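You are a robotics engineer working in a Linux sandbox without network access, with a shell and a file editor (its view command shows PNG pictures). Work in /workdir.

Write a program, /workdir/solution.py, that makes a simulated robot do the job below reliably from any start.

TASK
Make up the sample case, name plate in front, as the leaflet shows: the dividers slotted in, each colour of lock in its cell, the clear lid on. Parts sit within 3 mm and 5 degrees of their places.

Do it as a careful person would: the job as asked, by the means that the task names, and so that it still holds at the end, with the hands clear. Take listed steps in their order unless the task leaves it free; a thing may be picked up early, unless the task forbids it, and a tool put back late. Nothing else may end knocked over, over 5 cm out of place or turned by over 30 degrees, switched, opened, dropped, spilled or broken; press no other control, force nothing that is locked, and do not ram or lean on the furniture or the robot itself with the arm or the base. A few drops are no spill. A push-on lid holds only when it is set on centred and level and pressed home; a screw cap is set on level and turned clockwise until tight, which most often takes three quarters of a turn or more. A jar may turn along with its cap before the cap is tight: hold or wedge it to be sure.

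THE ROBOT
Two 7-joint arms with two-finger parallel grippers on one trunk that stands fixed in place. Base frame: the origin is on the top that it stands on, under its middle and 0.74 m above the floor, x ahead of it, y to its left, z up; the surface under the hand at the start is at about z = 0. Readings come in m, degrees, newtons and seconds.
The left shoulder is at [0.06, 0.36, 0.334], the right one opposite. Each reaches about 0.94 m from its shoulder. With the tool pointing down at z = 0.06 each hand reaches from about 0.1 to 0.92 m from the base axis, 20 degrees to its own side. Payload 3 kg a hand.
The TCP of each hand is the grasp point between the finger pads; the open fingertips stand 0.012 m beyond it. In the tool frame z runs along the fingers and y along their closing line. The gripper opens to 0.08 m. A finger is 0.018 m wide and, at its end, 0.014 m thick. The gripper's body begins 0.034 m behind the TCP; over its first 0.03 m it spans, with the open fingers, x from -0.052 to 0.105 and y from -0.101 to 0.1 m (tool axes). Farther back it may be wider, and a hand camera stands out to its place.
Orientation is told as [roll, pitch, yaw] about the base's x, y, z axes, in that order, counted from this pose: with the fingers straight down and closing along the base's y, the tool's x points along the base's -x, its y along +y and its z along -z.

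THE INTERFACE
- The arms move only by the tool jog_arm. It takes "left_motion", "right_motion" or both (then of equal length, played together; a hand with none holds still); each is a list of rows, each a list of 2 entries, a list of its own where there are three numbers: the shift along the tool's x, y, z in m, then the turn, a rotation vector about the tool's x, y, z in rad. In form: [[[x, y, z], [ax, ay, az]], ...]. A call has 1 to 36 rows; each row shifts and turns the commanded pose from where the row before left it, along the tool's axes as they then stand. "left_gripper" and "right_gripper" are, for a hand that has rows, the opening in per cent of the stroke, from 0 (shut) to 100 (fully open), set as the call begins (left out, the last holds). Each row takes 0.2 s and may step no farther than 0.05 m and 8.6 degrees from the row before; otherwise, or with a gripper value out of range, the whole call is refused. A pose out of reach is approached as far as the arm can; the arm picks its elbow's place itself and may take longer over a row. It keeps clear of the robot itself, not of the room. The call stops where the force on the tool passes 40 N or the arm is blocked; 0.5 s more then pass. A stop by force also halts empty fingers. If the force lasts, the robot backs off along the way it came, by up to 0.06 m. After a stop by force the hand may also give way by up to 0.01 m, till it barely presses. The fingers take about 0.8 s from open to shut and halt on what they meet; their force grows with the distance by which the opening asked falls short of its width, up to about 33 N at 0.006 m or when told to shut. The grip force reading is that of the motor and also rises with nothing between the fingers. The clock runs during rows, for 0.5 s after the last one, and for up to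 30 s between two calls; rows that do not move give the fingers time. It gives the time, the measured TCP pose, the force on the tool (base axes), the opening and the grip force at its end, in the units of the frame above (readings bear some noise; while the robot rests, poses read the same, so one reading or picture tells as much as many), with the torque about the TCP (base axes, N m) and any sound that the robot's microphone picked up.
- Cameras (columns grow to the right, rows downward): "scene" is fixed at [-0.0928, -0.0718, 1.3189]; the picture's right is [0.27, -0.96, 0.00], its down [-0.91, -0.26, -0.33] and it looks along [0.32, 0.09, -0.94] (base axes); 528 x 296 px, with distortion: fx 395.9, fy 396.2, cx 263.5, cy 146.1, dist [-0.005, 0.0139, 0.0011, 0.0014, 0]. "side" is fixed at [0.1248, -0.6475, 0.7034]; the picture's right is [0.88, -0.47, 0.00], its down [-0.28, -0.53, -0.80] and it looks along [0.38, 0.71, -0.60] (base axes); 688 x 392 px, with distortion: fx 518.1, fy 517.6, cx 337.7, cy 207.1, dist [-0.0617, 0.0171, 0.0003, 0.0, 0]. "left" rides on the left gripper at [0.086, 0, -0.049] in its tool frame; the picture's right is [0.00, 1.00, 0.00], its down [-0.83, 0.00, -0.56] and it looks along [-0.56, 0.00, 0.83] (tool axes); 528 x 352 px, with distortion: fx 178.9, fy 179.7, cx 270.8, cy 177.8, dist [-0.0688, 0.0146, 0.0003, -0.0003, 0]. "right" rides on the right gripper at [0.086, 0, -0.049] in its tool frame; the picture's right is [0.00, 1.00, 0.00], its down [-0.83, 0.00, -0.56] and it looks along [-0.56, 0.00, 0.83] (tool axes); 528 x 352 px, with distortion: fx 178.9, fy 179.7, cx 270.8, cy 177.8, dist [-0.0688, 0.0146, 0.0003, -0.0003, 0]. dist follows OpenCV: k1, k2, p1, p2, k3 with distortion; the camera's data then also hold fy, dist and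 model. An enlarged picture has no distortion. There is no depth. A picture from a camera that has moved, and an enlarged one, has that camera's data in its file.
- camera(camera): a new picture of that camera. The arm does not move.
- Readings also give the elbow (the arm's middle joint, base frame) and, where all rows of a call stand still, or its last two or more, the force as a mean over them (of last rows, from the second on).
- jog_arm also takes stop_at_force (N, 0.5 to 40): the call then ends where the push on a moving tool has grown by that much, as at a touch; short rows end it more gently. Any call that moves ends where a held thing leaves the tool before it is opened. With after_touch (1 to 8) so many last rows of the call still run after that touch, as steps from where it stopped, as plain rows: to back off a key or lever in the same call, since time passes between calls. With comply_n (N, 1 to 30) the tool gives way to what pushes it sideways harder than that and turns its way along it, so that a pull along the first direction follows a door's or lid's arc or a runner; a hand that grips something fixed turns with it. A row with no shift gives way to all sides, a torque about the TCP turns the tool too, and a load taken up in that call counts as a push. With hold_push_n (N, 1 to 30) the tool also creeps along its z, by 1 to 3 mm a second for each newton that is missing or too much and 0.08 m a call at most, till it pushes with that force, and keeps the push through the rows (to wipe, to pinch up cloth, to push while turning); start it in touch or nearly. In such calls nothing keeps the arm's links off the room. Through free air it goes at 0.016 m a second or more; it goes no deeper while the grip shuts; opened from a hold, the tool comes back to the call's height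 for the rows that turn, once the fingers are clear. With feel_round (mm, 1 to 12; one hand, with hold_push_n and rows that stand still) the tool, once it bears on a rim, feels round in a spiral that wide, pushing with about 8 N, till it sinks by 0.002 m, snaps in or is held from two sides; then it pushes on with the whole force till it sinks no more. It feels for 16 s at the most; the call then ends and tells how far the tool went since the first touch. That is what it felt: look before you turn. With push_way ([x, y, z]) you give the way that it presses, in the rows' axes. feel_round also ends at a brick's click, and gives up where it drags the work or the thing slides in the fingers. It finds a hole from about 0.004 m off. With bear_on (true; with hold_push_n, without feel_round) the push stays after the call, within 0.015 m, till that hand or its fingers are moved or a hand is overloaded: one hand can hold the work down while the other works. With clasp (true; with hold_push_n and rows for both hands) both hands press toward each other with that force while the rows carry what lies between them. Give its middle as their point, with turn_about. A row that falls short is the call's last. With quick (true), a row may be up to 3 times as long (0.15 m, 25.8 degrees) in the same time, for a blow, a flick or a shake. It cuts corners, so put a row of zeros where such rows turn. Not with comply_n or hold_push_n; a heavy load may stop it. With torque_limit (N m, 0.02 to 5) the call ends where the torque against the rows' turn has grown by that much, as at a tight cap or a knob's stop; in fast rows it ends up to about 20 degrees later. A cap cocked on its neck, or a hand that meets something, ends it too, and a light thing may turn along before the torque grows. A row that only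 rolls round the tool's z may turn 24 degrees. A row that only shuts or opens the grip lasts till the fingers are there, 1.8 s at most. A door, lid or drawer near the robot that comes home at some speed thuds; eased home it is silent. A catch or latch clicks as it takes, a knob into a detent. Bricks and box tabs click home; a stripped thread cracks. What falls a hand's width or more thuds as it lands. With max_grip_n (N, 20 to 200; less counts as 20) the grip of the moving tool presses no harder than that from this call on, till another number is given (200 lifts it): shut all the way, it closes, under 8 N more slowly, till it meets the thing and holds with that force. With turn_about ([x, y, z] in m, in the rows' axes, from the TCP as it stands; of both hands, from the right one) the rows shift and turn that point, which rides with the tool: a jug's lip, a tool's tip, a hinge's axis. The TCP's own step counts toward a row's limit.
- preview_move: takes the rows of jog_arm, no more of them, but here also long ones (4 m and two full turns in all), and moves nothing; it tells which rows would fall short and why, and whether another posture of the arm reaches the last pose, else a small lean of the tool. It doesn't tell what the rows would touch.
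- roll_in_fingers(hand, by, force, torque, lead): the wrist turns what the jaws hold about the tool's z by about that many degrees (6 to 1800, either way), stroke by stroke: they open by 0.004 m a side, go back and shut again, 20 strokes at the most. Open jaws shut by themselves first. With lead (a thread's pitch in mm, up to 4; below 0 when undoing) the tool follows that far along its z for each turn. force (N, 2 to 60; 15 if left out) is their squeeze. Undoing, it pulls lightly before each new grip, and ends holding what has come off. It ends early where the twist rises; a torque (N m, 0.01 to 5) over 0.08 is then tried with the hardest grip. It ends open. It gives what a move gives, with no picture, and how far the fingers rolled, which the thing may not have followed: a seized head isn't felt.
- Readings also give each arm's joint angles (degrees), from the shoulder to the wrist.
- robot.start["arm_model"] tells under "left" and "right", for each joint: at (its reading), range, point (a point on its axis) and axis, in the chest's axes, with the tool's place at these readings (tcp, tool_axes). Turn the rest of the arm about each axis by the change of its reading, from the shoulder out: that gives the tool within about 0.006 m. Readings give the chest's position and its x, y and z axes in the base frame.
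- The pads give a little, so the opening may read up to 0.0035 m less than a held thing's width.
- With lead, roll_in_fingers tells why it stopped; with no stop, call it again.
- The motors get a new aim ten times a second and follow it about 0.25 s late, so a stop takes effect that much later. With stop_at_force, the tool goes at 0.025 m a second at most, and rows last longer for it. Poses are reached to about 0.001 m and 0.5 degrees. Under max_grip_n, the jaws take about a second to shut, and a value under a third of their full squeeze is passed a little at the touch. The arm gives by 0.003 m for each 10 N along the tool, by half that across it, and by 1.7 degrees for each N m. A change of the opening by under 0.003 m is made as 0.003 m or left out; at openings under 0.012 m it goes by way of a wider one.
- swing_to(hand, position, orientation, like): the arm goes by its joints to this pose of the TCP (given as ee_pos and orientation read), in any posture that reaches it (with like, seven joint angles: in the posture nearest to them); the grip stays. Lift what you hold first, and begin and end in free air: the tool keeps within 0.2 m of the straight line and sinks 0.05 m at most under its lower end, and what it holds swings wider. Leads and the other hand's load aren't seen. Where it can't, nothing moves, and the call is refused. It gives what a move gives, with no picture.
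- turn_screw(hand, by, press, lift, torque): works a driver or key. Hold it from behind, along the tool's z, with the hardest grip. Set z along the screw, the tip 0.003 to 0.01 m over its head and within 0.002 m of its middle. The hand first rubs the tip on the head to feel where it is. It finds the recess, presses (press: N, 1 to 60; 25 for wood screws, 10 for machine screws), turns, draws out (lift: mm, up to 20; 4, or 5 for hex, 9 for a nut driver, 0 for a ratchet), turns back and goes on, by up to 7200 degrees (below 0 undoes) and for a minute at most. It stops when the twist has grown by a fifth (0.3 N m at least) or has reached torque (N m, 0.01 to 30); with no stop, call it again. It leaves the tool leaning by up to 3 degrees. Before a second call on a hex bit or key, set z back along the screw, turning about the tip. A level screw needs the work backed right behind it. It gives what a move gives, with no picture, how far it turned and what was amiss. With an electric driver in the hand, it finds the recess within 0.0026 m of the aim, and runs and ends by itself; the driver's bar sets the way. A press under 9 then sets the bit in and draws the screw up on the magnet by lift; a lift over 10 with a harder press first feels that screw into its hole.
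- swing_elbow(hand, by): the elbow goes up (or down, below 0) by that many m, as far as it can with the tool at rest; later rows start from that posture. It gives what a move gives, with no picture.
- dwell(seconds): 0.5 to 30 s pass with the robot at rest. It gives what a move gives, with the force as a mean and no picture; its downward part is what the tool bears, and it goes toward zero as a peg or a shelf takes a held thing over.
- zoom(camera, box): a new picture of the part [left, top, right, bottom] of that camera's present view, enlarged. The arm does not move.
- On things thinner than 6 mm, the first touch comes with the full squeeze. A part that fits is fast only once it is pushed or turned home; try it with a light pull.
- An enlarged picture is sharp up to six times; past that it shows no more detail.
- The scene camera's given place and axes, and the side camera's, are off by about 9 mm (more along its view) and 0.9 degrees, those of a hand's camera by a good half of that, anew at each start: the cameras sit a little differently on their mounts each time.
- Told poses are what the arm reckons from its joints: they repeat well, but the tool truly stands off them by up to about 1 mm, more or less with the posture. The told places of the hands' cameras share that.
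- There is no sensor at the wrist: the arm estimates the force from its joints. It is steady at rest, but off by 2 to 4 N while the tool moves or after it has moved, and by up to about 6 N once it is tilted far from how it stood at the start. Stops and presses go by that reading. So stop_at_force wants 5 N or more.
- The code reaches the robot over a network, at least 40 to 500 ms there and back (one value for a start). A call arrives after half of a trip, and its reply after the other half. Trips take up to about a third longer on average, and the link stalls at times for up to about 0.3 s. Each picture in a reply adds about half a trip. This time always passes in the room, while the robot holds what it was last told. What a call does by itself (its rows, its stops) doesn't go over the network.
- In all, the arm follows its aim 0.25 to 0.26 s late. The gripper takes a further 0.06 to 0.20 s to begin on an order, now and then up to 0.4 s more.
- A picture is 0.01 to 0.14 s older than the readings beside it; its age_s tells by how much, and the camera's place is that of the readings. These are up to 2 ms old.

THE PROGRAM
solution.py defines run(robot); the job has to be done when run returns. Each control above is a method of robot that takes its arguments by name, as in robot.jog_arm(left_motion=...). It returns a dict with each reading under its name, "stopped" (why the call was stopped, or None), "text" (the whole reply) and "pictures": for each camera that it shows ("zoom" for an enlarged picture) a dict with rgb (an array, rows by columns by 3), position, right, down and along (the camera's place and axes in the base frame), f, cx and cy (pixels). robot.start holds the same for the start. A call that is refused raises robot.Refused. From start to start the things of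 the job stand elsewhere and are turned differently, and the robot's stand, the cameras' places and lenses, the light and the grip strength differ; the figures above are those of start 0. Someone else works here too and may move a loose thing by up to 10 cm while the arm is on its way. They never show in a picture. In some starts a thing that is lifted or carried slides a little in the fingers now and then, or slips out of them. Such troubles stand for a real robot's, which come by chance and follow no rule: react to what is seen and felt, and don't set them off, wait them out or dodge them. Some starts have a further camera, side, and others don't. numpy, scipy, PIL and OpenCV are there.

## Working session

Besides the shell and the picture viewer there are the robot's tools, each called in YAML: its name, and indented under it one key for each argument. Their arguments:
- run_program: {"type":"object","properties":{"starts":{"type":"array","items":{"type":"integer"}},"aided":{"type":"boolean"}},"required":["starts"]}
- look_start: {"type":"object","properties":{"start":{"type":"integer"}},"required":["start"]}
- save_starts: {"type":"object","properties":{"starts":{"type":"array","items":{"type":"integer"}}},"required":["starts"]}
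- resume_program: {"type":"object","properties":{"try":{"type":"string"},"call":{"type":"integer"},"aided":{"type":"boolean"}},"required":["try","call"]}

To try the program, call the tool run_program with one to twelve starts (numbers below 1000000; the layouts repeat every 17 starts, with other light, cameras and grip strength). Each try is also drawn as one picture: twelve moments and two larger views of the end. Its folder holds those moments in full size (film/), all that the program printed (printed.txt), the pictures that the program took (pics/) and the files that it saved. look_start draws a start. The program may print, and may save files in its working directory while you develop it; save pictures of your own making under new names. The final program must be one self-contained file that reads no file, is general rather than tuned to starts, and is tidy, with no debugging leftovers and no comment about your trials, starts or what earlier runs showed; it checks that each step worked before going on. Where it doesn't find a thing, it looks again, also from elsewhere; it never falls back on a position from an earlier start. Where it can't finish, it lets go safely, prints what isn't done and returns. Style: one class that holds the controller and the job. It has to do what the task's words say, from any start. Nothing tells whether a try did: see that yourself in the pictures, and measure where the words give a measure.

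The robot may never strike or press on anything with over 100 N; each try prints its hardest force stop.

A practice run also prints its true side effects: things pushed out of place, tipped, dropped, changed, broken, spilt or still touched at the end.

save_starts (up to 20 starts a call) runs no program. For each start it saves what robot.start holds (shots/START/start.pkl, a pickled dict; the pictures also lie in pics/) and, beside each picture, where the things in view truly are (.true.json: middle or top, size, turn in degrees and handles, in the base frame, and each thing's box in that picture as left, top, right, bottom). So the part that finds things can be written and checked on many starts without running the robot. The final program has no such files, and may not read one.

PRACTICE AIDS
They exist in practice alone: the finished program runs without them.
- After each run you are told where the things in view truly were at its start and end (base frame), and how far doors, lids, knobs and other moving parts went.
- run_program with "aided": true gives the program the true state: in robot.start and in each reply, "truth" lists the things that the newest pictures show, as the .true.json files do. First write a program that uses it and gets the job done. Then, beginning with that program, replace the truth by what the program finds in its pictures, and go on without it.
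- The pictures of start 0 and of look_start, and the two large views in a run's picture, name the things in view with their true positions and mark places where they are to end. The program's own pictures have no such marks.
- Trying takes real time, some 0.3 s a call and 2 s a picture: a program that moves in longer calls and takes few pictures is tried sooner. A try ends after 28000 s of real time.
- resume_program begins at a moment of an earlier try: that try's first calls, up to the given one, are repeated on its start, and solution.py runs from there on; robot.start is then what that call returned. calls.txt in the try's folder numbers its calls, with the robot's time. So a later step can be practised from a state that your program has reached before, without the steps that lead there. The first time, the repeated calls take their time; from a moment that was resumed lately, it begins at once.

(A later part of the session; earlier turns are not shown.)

View /workdir/v/all1.png

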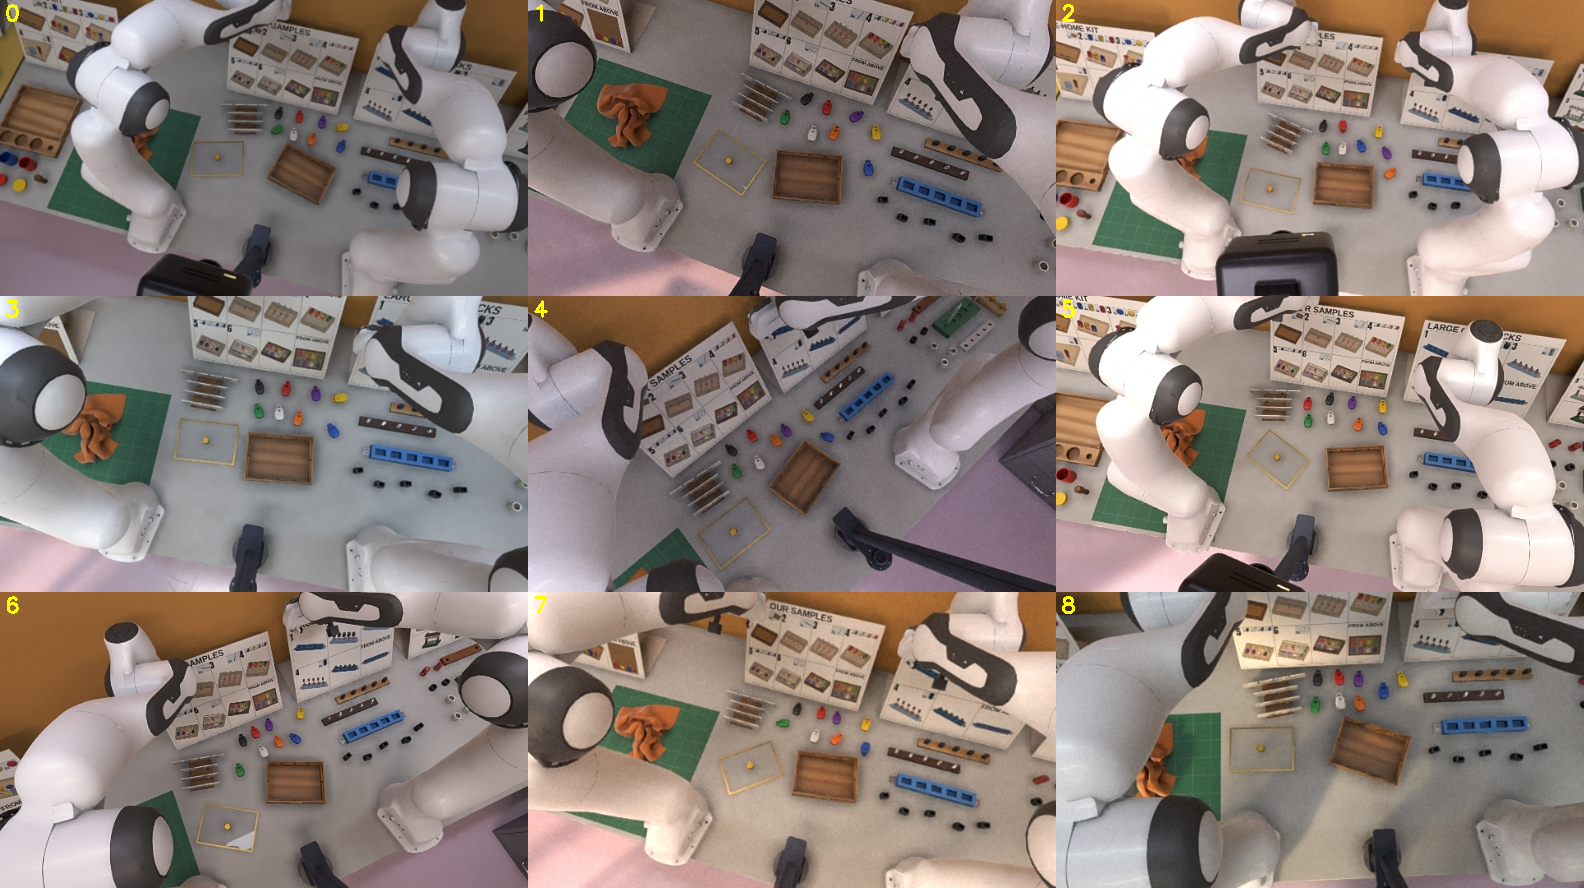

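View /workdir/v/all2.png

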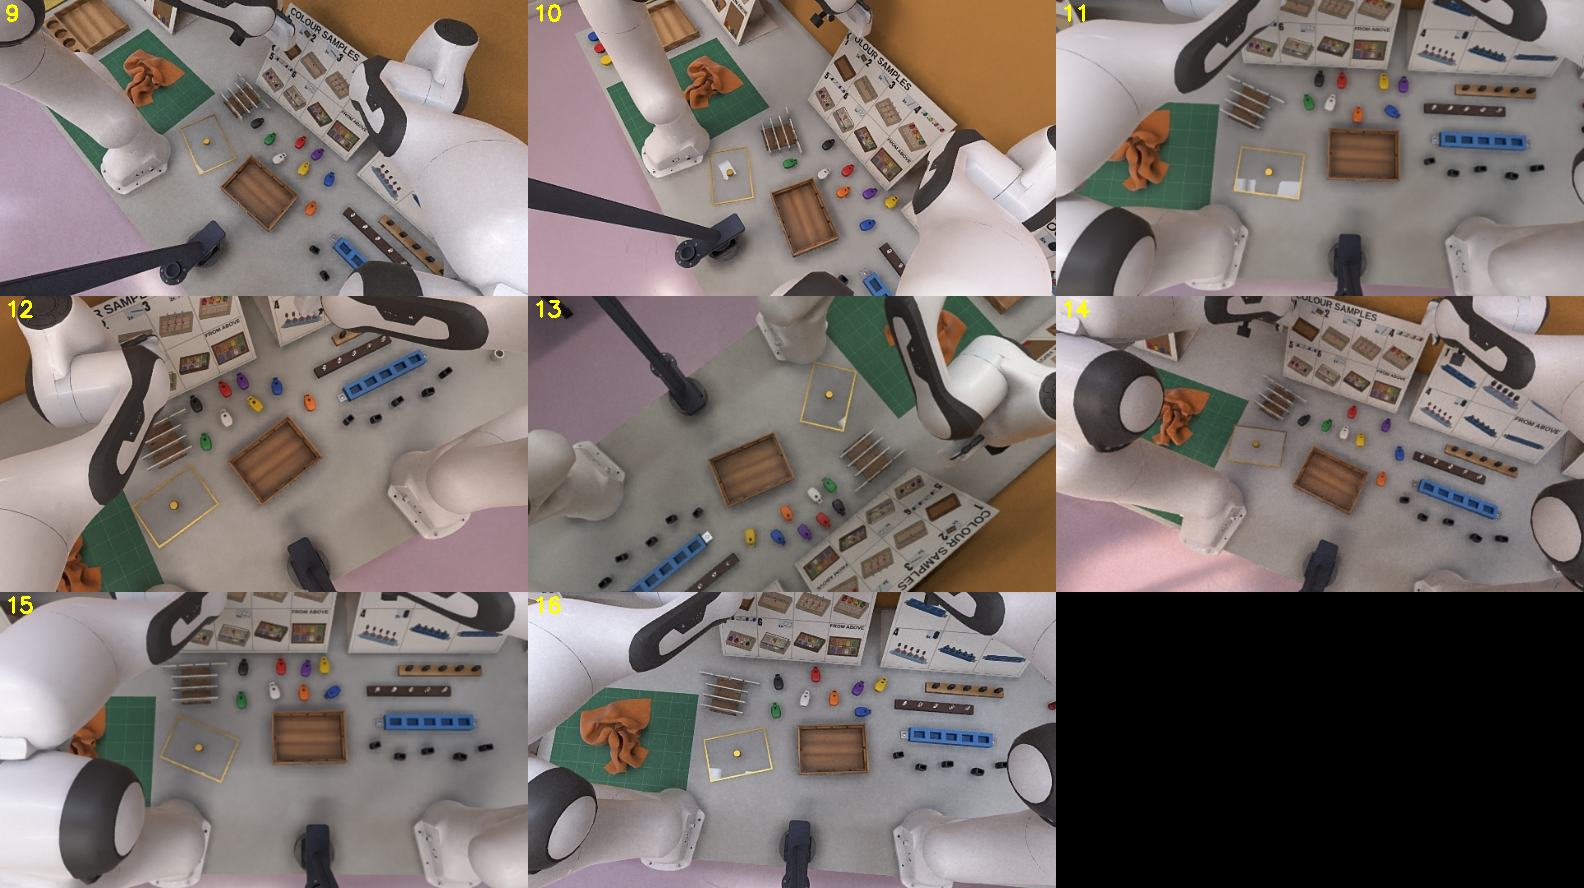

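```bash
cd /workdir; python3 -c "
import json,glob
for i in range(17):
    T={}
    for f in glob.glob(f'shots/{i}/pics/*.true.json'):
        for t in json.load(open(f))['things']:
            T[(t['name'],tuple(t.get('centre',t.get('top'))))]=t
    print('---',i, len(T))
    s=''
    for k in sorted(T):
        t=T[k]
        if 'sample lock' in k[0]: s+=f' {k[0][:3]}({k[1][0]:.2f},{k[1][1]:.2f},{t[\"yaw\"]:.0f})'
        else: print('  ',k[0],k[1],t['size'],t['yaw'])
    print('  ',s)
"
```

```text
--- 0 16
   clear case lid (0.274, 0.222, 0.012) [0.182, 0.126, 0.023] -75.0
   lock leaflet (0.639, -0.42, 0.133) [0.42, 0.193, 0.265] -90.0
   long divider (0.488, 0.178, 0.017) [0.183, 0.003, 0.024] -76.0
   sample case (0.29, -0.077, 0.019) [0.196, 0.141, 0.038] -104.0
   sample leaflet (0.639, 0.06, 0.133) [0.42, 0.193, 0.265] -90.0
   short divider (0.395, 0.155, 0.017) [0.127, 0.003, 0.024] -76.0
   short divider (0.426, 0.163, 0.017) [0.127, 0.003, 0.024] -76.0
   short divider (0.457, 0.17, 0.017) [0.127, 0.003, 0.024] -76.0
    bla(0.49,0.06,-94) blu(0.43,-0.19,-102) gre(0.43,0.05,40) ora(0.43,-0.08,-99) pur(0.50,-0.10,-86) red(0.50,-0.02,-81) whi(0.42,-0.02,-81) yel(0.49,-0.18,24)
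--- 1 16
   clear case lid (0.233, 0.192, 0.012) [0.182, 0.126, 0.023] -104.0
   lock leaflet (0.639, -0.42, 0.133) [0.42, 0.193, 0.265] -90.0
   long divider (0.494, 0.172, 0.017) [0.183, 0.003, 0.024] -100.0
   sample case (0.264, -0.045, 0.019) [0.196, 0.141, 0.038] -76.0
   sample leaflet (0.649, 0.046, 0.133) [0.42, 0.193, 0.265] -90.0
   short divider (0.399, 0.188, 0.017) [0.127, 0.003, 0.024] -100.0
   short divider (0.43, 0.183, 0.017) [0.127, 0.003, 0.024] -100.0
   short divider (0.462, 0.177, 0.017) [0.127, 0.003, 0.024] -100.0
    bla(0.50,0.04,-117) blu(0.35,-0.21,-69) gre(0.42,0.08,-88) ora(0.42,-0.08,-95) pur(0.50,-0.13,-127) red(0.50,-0.03,-85) whi(0.40,-0.02,-84) yel(0.47,-0.20,-68)
--- 2 16
   clear case lid (0.223, 0.205, 0.012) [0.182, 0.126, 0.023] -94.0
   lock leaflet (0.639, -0.42, 0.133) [0.42, 0.193, 0.265] -90.0
   long divider (0.474, 0.185, 0.017) [0.183, 0.003, 0.024] -107.0
   sample case (0.273, -0.037, 0.019) [0.196, 0.141, 0.038] -85.0
   sample leaflet (0.648, 0.113, 0.133) [0.42, 0.193, 0.265] -90.0
   short divider (0.382, 0.213, 0.017) [0.127, 0.003, 0.024] -107.0
   short divider (0.413, 0.204, 0.017) [0.127, 0.003, 0.024] -107.0
   short divider (0.443, 0.195, 0.017) [0.127, 0.003, 0.024] -107.0
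    bla(0.49,0.06,-93) blu(0.43,-0.08,-61) gre(0.40,0.04,-84) ora(0.34,-0.19,-128) pur(0.42,-0.17,-58) red(0.50,-0.01,97) whi(0.41,-0.02,-92) yel(0.49,-0.14,-95)
--- 3 16
   clear case lid (0.287, 0.189, 0.012) [0.182, 0.126, 0.023] -86.0
   large spring (0.43, -0.283, 0.021) [0.009, 0.009, 0.018] -90.0
   long divider (0.49, 0.22, 0.017) [0.183, 0.003, 0.024] -91.0
   sample case (0.27, -0.037, 0.019) [0.196, 0.141, 0.038] -84.0
   sample leaflet (0.641, 0.076, 0.133) [0.42, 0.193, 0.265] -90.0
   short divider (0.394, 0.222, 0.017) [0.127, 0.003, 0.024] -91.0
   short divider (0.426, 0.221, 0.017) [0.127, 0.003, 0.024] -91.0
   short divider (0.458, 0.22, 0.017) [0.127, 0.003, 0.024] -91.0
    bla(0.48,0.06,-69) blu(0.39,-0.18,-51) gre(0.41,0.05,-63) ora(0.41,-0.07,-97) pur(0.49,-0.12,-75) red(0.49,-0.02,-93) whi(0.41,-0.01,-77) yel(0.49,-0.19,21)
--- 4 16
   clear case lid (0.24, 0.259, 0.012) [0.182, 0.126, 0.023] -93.0
   lock leaflet (0.589, -0.37, 0.133) [0.42, 0.193, 0.265] -90.0
   long divider (0.446, 0.246, 0.017) [0.183, 0.003, 0.024] -96.0
   sample case (0.222, -0.012, 0.019) [0.196, 0.141, 0.038] 103.0
   sample leaflet (0.598, 0.095, 0.133) [0.42, 0.193, 0.265] -89.0
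   short divider (0.35, 0.256, 0.017) [0.127, 0.003, 0.024] -96.0
   short divider (0.382, 0.253, 0.017) [0.127, 0.003, 0.024] -96.0
   short divider (0.414, 0.249, 0.017) [0.127, 0.003, 0.024] -96.0
    bla(0.45,0.11,-84) blu(0.27,-0.16,-64) gre(0.38,0.14,-110) ora(0.38,-0.03,-92) pur(0.38,-0.07,-97) red(0.45,0.02,-99) whi(0.35,0.07,-104) yel(0.37,-0.16,-88)
--- 5 16
   clear case lid (0.258, 0.135, 0.012) [0.182, 0.126, 0.023] -118.0
   large spring (0.43, -0.333, 0.021) [0.009, 0.009, 0.018] -90.0
   long divider (0.493, 0.192, 0.017) [0.183, 0.003, 0.024] -82.0
   sample case (0.265, -0.131, 0.019) [0.196, 0.141, 0.038] -77.0
   sample leaflet (0.639, 0.01, 0.133) [0.42, 0.193, 0.265] -90.0
   short divider (0.398, 0.179, 0.017) [0.127, 0.003, 0.024] -82.0
   short divider (0.43, 0.183, 0.017) [0.127, 0.003, 0.024] -82.0
   short divider (0.462, 0.187, 0.017) [0.127, 0.003, 0.024] -82.0
    bla(0.50,-0.01,-96) blu(0.42,-0.20,-59) gre(0.41,0.06,-87) ora(0.42,-0.12,-94) pur(0.50,-0.08,-91) red(0.47,0.07,-90) whi(0.43,-0.02,-77) yel(0.50,-0.19,-87)
--- 6 16
   clear case lid (0.224, 0.2, 0.012) [0.182, 0.126, 0.023] -123.0
   lock leaflet (0.639, -0.42, 0.133) [0.42, 0.193, 0.265] -90.0
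   long divider (0.476, 0.21, 0.017) [0.183, 0.003, 0.024] -104.0
   sample case (0.267, -0.062, 0.019) [0.196, 0.141, 0.038] -114.0
   sample leaflet (0.642, 0.061, 0.133) [0.42, 0.193, 0.265] -90.0
   short divider (0.383, 0.232, 0.017) [0.127, 0.003, 0.024] -104.0
   short divider (0.414, 0.225, 0.017) [0.127, 0.003, 0.024] -104.0
   short divider (0.445, 0.217, 0.017) [0.127, 0.003, 0.024] -104.0
    bla(0.48,0.04,-94) blu(0.41,-0.14,-64) gre(0.39,0.09,-95) ora(0.43,-0.07,-92) pur(0.50,-0.07,-103) red(0.50,-0.01,-90) whi(0.42,-0.01,-85) yel(0.50,-0.20,-121)
--- 7 16
   clear case lid (0.253, 0.209, 0.012) [0.182, 0.126, 0.023] -53.0
   large plunger (0.49, -0.323, 0.023) [0.014, 0.009, 0.031] -90.0
   lock leaflet (0.639, -0.37, 0.133) [0.42, 0.193, 0.265] -90.0
   long divider (0.485, 0.288, 0.017) [0.183, 0.003, 0.024] -91.0
   sample case (0.284, -0.032, 0.019) [0.196, 0.141, 0.038] -81.0
   short divider (0.389, 0.29, 0.017) [0.127, 0.003, 0.024] -91.0
   short divider (0.421, 0.289, 0.017) [0.127, 0.003, 0.024] -91.0
   short divider (0.453, 0.289, 0.017) [0.127, 0.003, 0.024] -91.0
    bla(0.50,0.12,-93) blu(0.41,-0.14,88) gre(0.43,0.15,14) ora(0.42,-0.04,-121) pur(0.50,-0.02,-80) red(0.51,0.04,-89) whi(0.41,0.04,-94) yel(0.50,-0.12,-95)
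--- 8 16
   clear case lid (0.302, 0.314, 0.012) [0.182, 0.126, 0.023] -91.0
   large plunger (0.49, -0.273, 0.023) [0.014, 0.009, 0.031] -90.0
   lock leaflet (0.639, -0.32, 0.133) [0.42, 0.193, 0.265] -90.0
   long divider (0.498, 0.272, 0.017) [0.183, 0.003, 0.024] -82.0
   sample case (0.28, 0.01, 0.019) [0.196, 0.141, 0.038] -111.0
   short divider (0.403, 0.258, 0.017) [0.127, 0.003, 0.024] -82.0
   short divider (0.435, 0.262, 0.017) [0.127, 0.003, 0.024] -82.0
   short divider (0.467, 0.267, 0.017) [0.127, 0.003, 0.024] -82.0
    bla(0.50,0.14,-96) blu(0.46,-0.04,-93) gre(0.42,0.15,-99) ora(0.42,0.03,-80) pur(0.49,0.03,-96) red(0.50,0.08,-84) whi(0.43,0.08,-82) yel(0.49,-0.10,-71)
--- 9 16
   clear case lid (0.22, 0.251, 0.012) [0.182, 0.126, 0.023] -108.0
   divider holder (0.412, 0.288, 0.007) [0.08, 0.112, 0.013] -95.0
   long divider (0.459, 0.283, 0.017) [0.183, 0.003, 0.024] -95.0
   sample case (0.226, 0.009, 0.019) [0.196, 0.141, 0.038] -85.0
   sample leaflet (0.595, 0.103, 0.133) [0.42, 0.193, 0.265] -89.0
   short divider (0.364, 0.292, 0.017) [0.127, 0.003, 0.024] -95.0
   short divider (0.396, 0.289, 0.017) [0.127, 0.003, 0.024] -95.0
   short divider (0.428, 0.286, 0.017) [0.127, 0.003, 0.024] -95.0
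    bla(0.39,0.19,-99) blu(0.42,-0.11,-71) gre(0.38,0.12,-82) ora(0.31,-0.13,-77) pur(0.45,-0.03,-93) red(0.44,0.04,-82) whi(0.35,0.05,-97) yel(0.39,-0.03,-74)
--- 10 16
   clear case lid (0.122, 0.178, 0.012) [0.182, 0.126, 0.023] -114.0
   large plunger (0.44, -0.373, 0.023) [0.014, 0.009, 0.031] -90.0
   lock leaflet (0.589, -0.42, 0.133) [0.42, 0.193, 0.265] -90.0
   long divider (0.375, 0.194, 0.017) [0.183, 0.003, 0.024] -107.0
   sample case (0.236, -0.065, 0.019) [0.196, 0.141, 0.038] -103.0
   short divider (0.283, 0.223, 0.017) [0.127, 0.003, 0.024] -107.0
   short divider (0.314, 0.213, 0.017) [0.127, 0.003, 0.024] -107.0
   short divider (0.345, 0.204, 0.017) [0.127, 0.003, 0.024] -107.0
    bla(0.45,0.09,-85) blu(0.38,-0.19,-101) gre(0.30,0.10,-103) ora(0.39,-0.07,-92) pur(0.45,-0.12,-96) red(0.44,-0.02,-81) whi(0.37,0.01,-82) yel(0.49,-0.18,-85)
--- 11 16
   clear case lid (0.225, 0.221, 0.012) [0.182, 0.126, 0.023] -95.0
   lock leaflet (0.639, -0.37, 0.133) [0.42, 0.193, 0.265] -90.0
   long divider (0.457, 0.275, 0.017) [0.183, 0.003, 0.024] -113.0
   sample case (0.283, -0.036, 0.019) [0.196, 0.141, 0.038] -89.0
   sample leaflet (0.639, 0.11, 0.133) [0.42, 0.193, 0.265] -90.0
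   short divider (0.369, 0.312, 0.017) [0.127, 0.003, 0.024] -113.0
   short divider (0.398, 0.3, 0.017) [0.127, 0.003, 0.024] -113.0
   short divider (0.428, 0.287, 0.017) [0.127, 0.003, 0.024] -113.0
    bla(0.50,0.10,-96) blu(0.41,-0.12,144) gre(0.43,0.12,-69) ora(0.40,-0.02,-94) pur(0.50,-0.15,-92) red(0.50,0.03,-89) whi(0.43,0.06,-107) yel(0.50,-0.09,-87)
--- 12 16
   clear case lid (0.284, 0.227, 0.012) [0.182, 0.126, 0.023] -81.0
   large spring (0.43, -0.283, 0.021) [0.009, 0.009, 0.018] -90.0
   long divider (0.492, 0.188, 0.017) [0.183, 0.003, 0.024] -89.0
   sample case (0.268, -0.05, 0.019) [0.196, 0.141, 0.038] -79.0
   sample leaflet (0.642, 0.071, 0.133) [0.42, 0.193, 0.265] -90.0
   short divider (0.396, 0.185, 0.017) [0.127, 0.003, 0.024] -89.0
   short divider (0.428, 0.186, 0.017) [0.127, 0.003, 0.024] -89.0
   short divider (0.46, 0.187, 0.017) [0.127, 0.003, 0.024] -89.0
    bla(0.50,0.07,-90) blu(0.45,-0.15,-107) gre(0.40,0.09,-102) ora(0.37,-0.20,-99) pur(0.50,-0.07,-92) red(0.50,-0.02,-86) whi(0.43,0.01,-93) yel(0.43,-0.07,-74)
--- 13 16
   clear case lid (0.239, 0.315, 0.012) [0.182, 0.126, 0.023] -52.0
   divider holder (0.444, 0.287, 0.007) [0.08, 0.112, 0.013] -89.0
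   lock leaflet (0.639, -0.32, 0.133) [0.42, 0.193, 0.265] -90.0
   long divider (0.492, 0.288, 0.017) [0.183, 0.003, 0.024] -89.0
   sample case (0.271, 0.014, 0.019) [0.196, 0.141, 0.038] -105.0
   short divider (0.396, 0.287, 0.017) [0.127, 0.003, 0.024] -89.0
   short divider (0.428, 0.287, 0.017) [0.127, 0.003, 0.024] -89.0
   short divider (0.46, 0.288, 0.017) [0.127, 0.003, 0.024] -89.0
    bla(0.50,0.14,-98) blu(0.46,-0.04,-84) gre(0.43,0.16,93) ora(0.43,0.02,-98) pur(0.50,0.02,-89) red(0.50,0.08,-84) whi(0.44,0.11,-87) yel(0.41,-0.10,-121)
--- 14 16
   clear case lid (0.274, 0.334, 0.012) [0.182, 0.126, 0.023] 103.0
   divider holder (0.445, 0.334, 0.007) [0.08, 0.112, 0.013] -103.0
   lock leaflet (0.639, -0.32, 0.133) [0.42, 0.193, 0.265] -90.0
   long divider (0.492, 0.324, 0.017) [0.183, 0.003, 0.024] -103.0
   sample case (0.251, 0.063, 0.019) [0.196, 0.141, 0.038] -95.0
   short divider (0.398, 0.345, 0.017) [0.127, 0.003, 0.024] -103.0
   short divider (0.429, 0.338, 0.017) [0.127, 0.003, 0.024] -103.0
   short divider (0.46, 0.331, 0.017) [0.127, 0.003, 0.024] -103.0
    bla(0.41,0.22,-118) blu(0.42,-0.11,-71) gre(0.42,0.14,-104) ora(0.32,-0.09,-87) pur(0.50,-0.04,-92) red(0.50,0.08,-90) whi(0.42,0.08,-85) yel(0.42,0.02,-75)
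--- 15 16
   clear case lid (0.268, 0.303, 0.012) [0.182, 0.126, 0.023] -112.0
   divider holder (0.449, 0.319, 0.007) [0.08, 0.112, 0.013] -87.0
   long divider (0.497, 0.321, 0.017) [0.183, 0.003, 0.024] -87.0
   sample case (0.295, 0.008, 0.019) [0.196, 0.141, 0.038] -88.0
   sample leaflet (0.639, 0.16, 0.133) [0.42, 0.193, 0.265] -90.0
   short divider (0.401, 0.316, 0.017) [0.127, 0.003, 0.024] -87.0
   short divider (0.433, 0.318, 0.017) [0.127, 0.003, 0.024] -87.0
   short divider (0.465, 0.32, 0.017) [0.127, 0.003, 0.024] -87.0
    bla(0.50,0.19,-97) blu(0.42,-0.06,32) gre(0.40,0.19,-85) ora(0.42,0.02,-84) pur(0.49,0.01,-103) red(0.50,0.08,-86) whi(0.43,0.10,-73) yel(0.50,-0.04,-87)
--- 16 16
   clear case lid (0.243, 0.193, 0.012) [0.182, 0.126, 0.023] -74.0
   lock leaflet (0.639, -0.42, 0.133) [0.42, 0.193, 0.265] -90.0
   long divider (0.465, 0.238, 0.017) [0.183, 0.003, 0.024] -97.0
   sample case (0.277, -0.08, 0.019) [0.196, 0.141, 0.038] -84.0
   sample leaflet (0.639, 0.06, 0.133) [0.42, 0.193, 0.265] -90.0
   short divider (0.37, 0.25, 0.017) [0.127, 0.003, 0.024] -97.0
   short divider (0.402, 0.246, 0.017) [0.127, 0.003, 0.024] -97.0
   short divider (0.433, 0.242, 0.017) [0.127, 0.003, 0.024] -97.0
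    bla(0.47,0.09,-78) blu(0.40,-0.17,-175) gre(0.38,0.09,-76) ora(0.43,-0.08,-92) pur(0.47,-0.15,-118) red(0.50,-0.02,-84) whi(0.42,0.01,-101) yel(0.49,-0.21,-119)
```

look_start:
  start: 4

```text
clock: 0.0
left_ee_pos: [0.5824, 0.2693, 0.3328]
left_orientation: [0.0, 0.0, 0.1]
left_contact_force: [0.0, 0.0, 0.0]
left_moment: [0.0, 0.0, 0.0]
left_opening: 0.08
left_finger_force: 0.1
left_joint angles: [4.4, -2.9, 5.3, 121.9, 0.3, 61.0, 9.7]
left_elbow: [0.125, 0.3471, 0.6538]
right_ee_pos: [0.5153, -0.1925, 0.3112]
right_orientation: [0.0, 0.0, 0.0]
right_contact_force: [0.0, 0.0, 0.0]
right_moment: [0.0, 0.0, 0.0]
right_opening: 0.08
right_finger_force: 0.2
right_joint angles: [14.9, -9.3, 5.2, 132.4, 1.0, 56.8, 19.5]
right_elbow: [0.0872, -0.345, 0.659]
chest position: [0.0, 0.0, 0.3339]
chest axes: [[1.0, 0.0, 0.0], [0.0, 1.0, 0.0], [0.0, 0.0, 1.0]]
pictures: runs/002_start4/pics/000_scene.png, runs/002_start4/pics/000_right.png, runs/002_start4/pics/000_left.png, runs/002_start4/pics/000_side.png
```

```bash
cd /workdir; cat > solution.py <<'EOF'
import numpy as np, pickle
def proj(p, X):
    d = np.asarray(X) - p['position']
    z = d @ p['along']
    return np.array([p['cx'] + p['f'] * (d @ p['right']) / z, p['cy'] + p['f'] * (d @ p['down']) / z]), z
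def run(robot):
    s = robot.start
    print(s.keys())
    print(s['truth'])
    T = s['truth']
    if isinstance(T, dict): T = T['things']
    for cam in ('scene', 'side'):
        p = s['pictures'][cam]
        for t in T:
            if t['name'] in ('sample case', 'sample leaflet', 'long divider', 'clear case lid', 'white sample lock'):
                c, z = proj(p, t['centre'])
                r = max(0.11, t['size'][0] * 0.62) * p['f'] / z
                H, W = p['rgb'].shape[:2]
                box = [int(max(0, c[0] - r)), int(max(0, c[1] - r * .8)), int(min(W, c[0] + r)), int(min(H, c[1] + r * .8))]
                try:
                    o = robot.zoom(camera=cam, box=box)
                    print(cam, t['name'], box, o['text'], {k: (v if k != 'rgb' else v.shape) for k, v in o['pictures']['zoom'].items()})
                except robot.Refused as e:
                    print('refused', e)
EOF
```

```text
(no output)
```

run_program:
  starts: [0]
  aided: true

```text
start 0: the program ran to its end; ended at 4 s after 10 calls; force stops 0; side effects: none; picture: runs/003_start0/film.png
truly, at the start (base frame, m): sample case middle [0.29, -0.077, 0.019], turned -104.0 degrees; long divider middle [0.488, 0.178, 0.017], turned -76.0 degrees; short divider middle [0.395, 0.155, 0.017], turned -76.0 degrees; short divider middle [0.426, 0.163, 0.017], turned -76.0 degrees; short divider middle [0.457, 0.17, 0.017], turned -76.0 degrees; red sample lock middle [0.5, -0.02, 0.009], turned -81.0 degrees; orange sample lock middle [0.426, -0.084, 0.009], turned -99.0 degrees; yellow sample lock middle [0.495, -0.176, 0.009], turned 24.0 degrees; green sample lock middle [0.427, 0.046, 0.009], turned 40.0 degrees; blue sample lock middle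 [0.426, -0.189, 0.009], turned -102.0 degrees; purple sample lock middle [0.5, -0.105, 0.009], turned -86.0 degrees; white sample lock middle [0.425, -0.017, 0.009], turned -81.0 degrees; black sample lock middle [0.495, 0.055, 0.009], turned -94.0 degrees; clear case lid middle [0.274, 0.222, 0.012], turned -75.0 degrees; lock leaflet middle [0.639, -0.42, 0.133], turned -90.0 degrees; sample leaflet middle [0.639, 0.06, 0.133], turned -90.0 degrees
truly, at the end (base frame, m): sample case middle [0.29, -0.077, 0.019], turned -104.0 degrees; long divider middle [0.488, 0.178, 0.017], turned -76.0 degrees; short divider middle [0.395, 0.155, 0.017], turned -76.0 degrees; short divider middle [0.426, 0.163, 0.017], turned -76.0 degrees; short divider middle [0.457, 0.17, 0.017], turned -76.0 degrees; red sample lock middle [0.5, -0.02, 0.009], turned -81.0 degrees; orange sample lock middle [0.426, -0.084, 0.009], turned -99.0 degrees; yellow sample lock middle [0.495, -0.176, 0.009], turned 24.0 degrees; green sample lock middle [0.427, 0.046, 0.009], turned 40.0 degrees; blue sample lock middle [0.426, -0.189, 0.009], turned -102.0 degrees; purple sample lock middle [0.5, -0.105, 0.009], turned -86.0 degrees; white sample lock middle [0.425, -0.017, 0.009], turned -81.0 degrees; black sample lock middle [0.495, 0.055, 0.009], turned -94.0 degrees; clear case lid middle [0.274, 0.222, 0.012], turned -75.0 degrees; lock leaflet middle [0.639, -0.42, 0.133], turned -90.0 degrees; sample leaflet middle [0.639, 0.06, 0.133], turned -90.0 degrees
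': 2349.4, 'cx': 118.5, 'cy': 231.7, 'age_s': 0.084, 'rgb': (296, 528, 3)}
scene clear case lid [178, 127, 243, 179] 5.69 times; it has an f, cx and cy of its own {'position': array([-0.0928, -0.0718,  1.3189]), 'right': array([ 0.2707, -0.9627,  0.    ]), 'down': array([-0.908 , -0.2553, -0.3321]), 'along': array([ 0.3197,  0.0899, -0.9432]), 'f': 2252.9, 'cx': 565.7, 'cy': 109.0, 'age_s': 0.105, 'rgb': (296, 528, 3)}
scene sample leaflet [208, 0, 359, 118] 2.51 times; it has an f, cx and cy of its own {'position': array([-0.0928, -0.0718,  1.3189]), 'right': array([ 0.2707, -0.9627,  0.    ]), 'down': array([-0.908 , -0.2553, -0.3321]), 'along': array([ 0.3197,  0.0899, -0.9432]), 'f': 992.4, 'cx': 214.0, 'cy': 366.6, 'age_s': 0.048, 'rgb': (296, 528, 3)}
side sample case [192, 269, 336, 384] 3.32 times; it has an f, cx and cy of its own {'position': array([ 0.1248, -0.6475,  0.7034]), 'right': array([ 0.8823, -0.4707,  0.    ]), 'down': array([-0.2808, -0.5262, -0.8026]), 'along': array([ 0.3778,  0.7082, -0.5965]), 'f': 1719.4, 'cx': 591.2, 'cy': -205.9, 'age_s': 0.077, 'rgb': (389, 688, 3)}
side long divider [254, 172, 358, 255] 4.67 times; it has an f, cx and cy of its own {'position': array([ 0.1248, -0.6475,  0.7034]), 'right': array([ 0.8823, -0.4707,  0.    ]), 'down': array([-0.2808, -0.5262, -0.8026]), 'along': array([ 0.3778,  0.7082, -0.5965]), 'f': 2418.1, 'cx': 492.2, 'cy': 164.4, 'age_s': 0.041, 'rgb': (389, 688, 3)}
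side white sample lock [262, 235, 379, 329] 4.11 times; it has an f, cx and cy of its own {'position': array([ 0.1248, -0.6475,  0.7034]), 'right': array([ 0.8823, -0.4707,  0.    ]), 'down': array([-0.2808, -0.5262, -0.8026]), 'along': array([ 0.3778,  0.7082, -0.5965]), 'f': 2127.7, 'cx': 414.8, 'cy': -114.8, 'age_s': 0.052, 'rgb': (389, 688, 3)}
side clear case lid [151, 190, 258, 276] 4.47 times; it has an f, cx and cy of its own {'position': array([ 0.1248, -0.6475,  0.7034]), 'right': array([ 0.8823, -0.4707,  0.    ]), 'down': array([-0.2808, -0.5262, -0.8026]), 'along': array([ 0.3778,  0.7082, -0.5965]), 'f': 2317.6, 'cx': 943.7, 'cy': 77.1, 'age_s': 0.092, 'rgb': (389, 688, 3)}
side sample leaflet [267, 73, 528, 281] 1.85 times; it has an f, cx and cy of its own {'position': array([ 0.1248, -0.6475,  0.7034]), 'right': array([ 0.8823, -0.4707,  0.    ]), 'down': array([-0.2808, -0.5262, -0.8026]), 'along': array([ 0.3778,  0.7082, -0.5965]), 'f': 956.1, 'cx': 231.7, 'cy': 250.8, 'age_s': 0.066, 'rgb': (389, 688, 3)}
```

```bash
cd /workdir; ls -R runs/003_start0 | head -60; head -c 3000 runs/003_start0/printed.txt; cat runs/003_start0/calls.txt; cat > mont.py <<'EOF'
import sys,cv2,numpy as np
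def mont(ims,cols,out=None):
    H=max(i.shape[0] for i in ims);W=max(i.shape[1] for i in ims)
    rows=(len(ims)+cols-1)//cols
    M=np.zeros((rows*H,cols*W,3),np.uint8)
    for k,i in enumerate(ims):
        if i.ndim==2: i=np.dstack([i]*3)
        M[k//cols*H:k//cols*H+i.shape[0],k%cols*W:k%cols*W+i.shape[1]]=i
    if out: cv2.imwrite(out,M)
    return M
if __name__=='__main__':
    mont([cv2.imread(f) for f in sys.argv[3:]],int(sys.argv[2]),sys.argv[1])
EOF
python3 mont.py v/a.png 2 $(ls runs/003_start0/pics/*zoom*.png | head -5);python3 mont.py v/b.png 2 $(ls runs/003_start0/pics/*zoom*.png | tail -5)
```

```text
runs/003_start0:
calls.txt
film
film.png
pics
printed.txt
solution.py

runs/003_start0/film:
00_0s.png
01_0s.png
02_0s.png
03_0s.png
04_0s.png
05_0s.png
06_4s.png
07_4s.png
08_4s.png
09_4s.png
10_4s.png
11_4s.png

runs/003_start0/pics:
000_left.json
000_left.png
000_right.json
000_right.png
000_scene.json
000_scene.png
000_side.json
000_side.png
001_zoom.json
001_zoom.png
002_zoom.json
002_zoom.png
003_zoom.json
003_zoom.png
004_zoom.json
004_zoom.png
005_zoom.json
005_zoom.png
006_zoom.json
006_zoom.png
007_zoom.json
007_zoom.png
008_zoom.json
008_zoom.png
009_zoom.json
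009_zoom.png
010_zoom.json
010_zoom.png
dict_keys(['stopped', 'text', 'clock', 'left_ee_pos', 'left_orientation', 'left_contact_force', 'left_moment', 'left_opening', 'left_finger_force', 'left_joint angles', 'left_elbow', 'right_ee_pos', 'right_orientation', 'right_contact_force', 'right_moment', 'right_opening', 'right_finger_force', 'right_joint angles', 'right_elbow', 'chest position', 'chest axes', 'truth', 'pictures', 'arm_model'])
[{'name': 'sample case', 'centre': [0.29, -0.077, 0.019], 'size': [0.196, 0.141, 0.038], 'yaw': -104.0, 'tilt': 0, 'foot_top_z': [0.0, 0.038]}, {'name': 'long divider', 'centre': [0.488, 0.178, 0.017], 'size': [0.183, 0.003, 0.024], 'yaw': -76.0, 'tilt': 0, 'foot_top_z': [0.005, 0.029]}, {'name': 'short divider', 'centre': [0.395, 0.155, 0.017], 'size': [0.127, 0.003, 0.024], 'yaw': -76.0, 'tilt': 0, 'foot_top_z': [0.005, 0.029]}, {'name': 'short divider', 'centre': [0.426, 0.163, 0.017], 'size': [0.127, 0.003, 0.024], 'yaw': -76.0, 'tilt': 0, 'foot_top_z': [0.005, 0.029]}, {'name': 'short divider', 'centre': [0.457, 0.17, 0.017], 'size': [0.127, 0.003, 0.024], 'yaw': -76.0, 'tilt': 0, 'foot_top_z': [0.005, 0.029]}, {'name': 'red sample lock', 'centre': [0.5, -0.02, 0.009], 'size': [0.029, 0.047, 0.018], 'yaw': -81.0, 'tilt': 0, 'foot_top_z': [0.0, 0.018]}, {'name': 'orange sample lock', 'centre': [0.426, -0.084, 0.009], 'size': [0.029, 0.047, 0.018], 'yaw': -99.0, 'tilt': 0, 'foot_top_z': [0.0, 0.018]}, {'name': 'yellow sample lock', 'centre': [0.495, -0.176, 0.009], 'size': [0.029, 0.047, 0.018], 'yaw': 24.0, 'tilt': 0, 'foot_top_z': [0.0, 0.018]}, {'name': 'green sample lock', 'centre': [0.427, 0.046, 0.009], 'size': [0.029, 0.047, 0.018], 'yaw': 40.0, 'tilt': 0, 'foot_top_z': [0.0, 0.018]}, {'name': 'blue sample lock', 'centre': [0.426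, -0.189, 0.009], 'size': [0.029, 0.047, 0.018], 'yaw': -102.0, 'tilt': 0, 'foot_top_z': [0.0, 0.018]}, {'name': 'purple sample lock', 'centre': [0.5, -0.105, 0.009], 'size': [0.029, 0.047, 0.018], 'yaw': -86.0, 'tilt': 0, 'foot_top_z': [0.0, 0.018]}, {'name': 'white sample lock', 'centre': [0.425, -0.017, 0.009], 'size': [0.029, 0.047, 0.018], 'yaw': -81.0, 'tilt': 0, 'foot_top_z': [0.0, 0.018]}, {'name': 'black sample lock', 'centre': [0.495, 0.055, 0.009], 'size': [0.029, 0.047, 0.018], 'yaw': -94.0, 'tilt': 0, 'foot_top_z': [0.0, 0.018]}, {'name': 'clear case lid', 'centre': [0.274, 0.222, 0.012], 'size': [0.182, 0.126, 0.023], 'yaw': -75.0, 'tilt': 0, 'foot_top_z': [0.0, 0.023]}, {'name': 'lock leaflet', 'centre': [0.639, -0.42, 0.133], 'size': [0.42, 0.193, 0.265], 'yaw': -90.0, 'tilt': 0, 'foot_top_z': [0.0, 0.265]}, {'name': 'sample leaflet', 'centre': [0.639, 0.06, 0.133], 'size': [0.42, 0.193, 0.265], 'yaw': -90.0, 'tilt': 0, 'foot_top_z': [0.0, 0.265]}]
scene sample case [259, 142, 331, 199] 5.20 times; it has an f, cx and cy of its own {'position': array([-0.0928, -0.0718,  1.3189]), 'right': array([ 0.2707, -0.9627,  0.    ]), 'down': array([-0.908 , -0.2553, -0.3321]), 'along': array([ 0.3197,  0.0899, -1 0.2 s zoom
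2 0.6 s zoom
3 1.1 s zoom
4 1.5 s zoom
5 1.9 s zoom
6 2.3 s zoom
7 2.8 s zoom
8 3.2 s zoom
9 3.6 s zoom
10 4.0 s zoom
```

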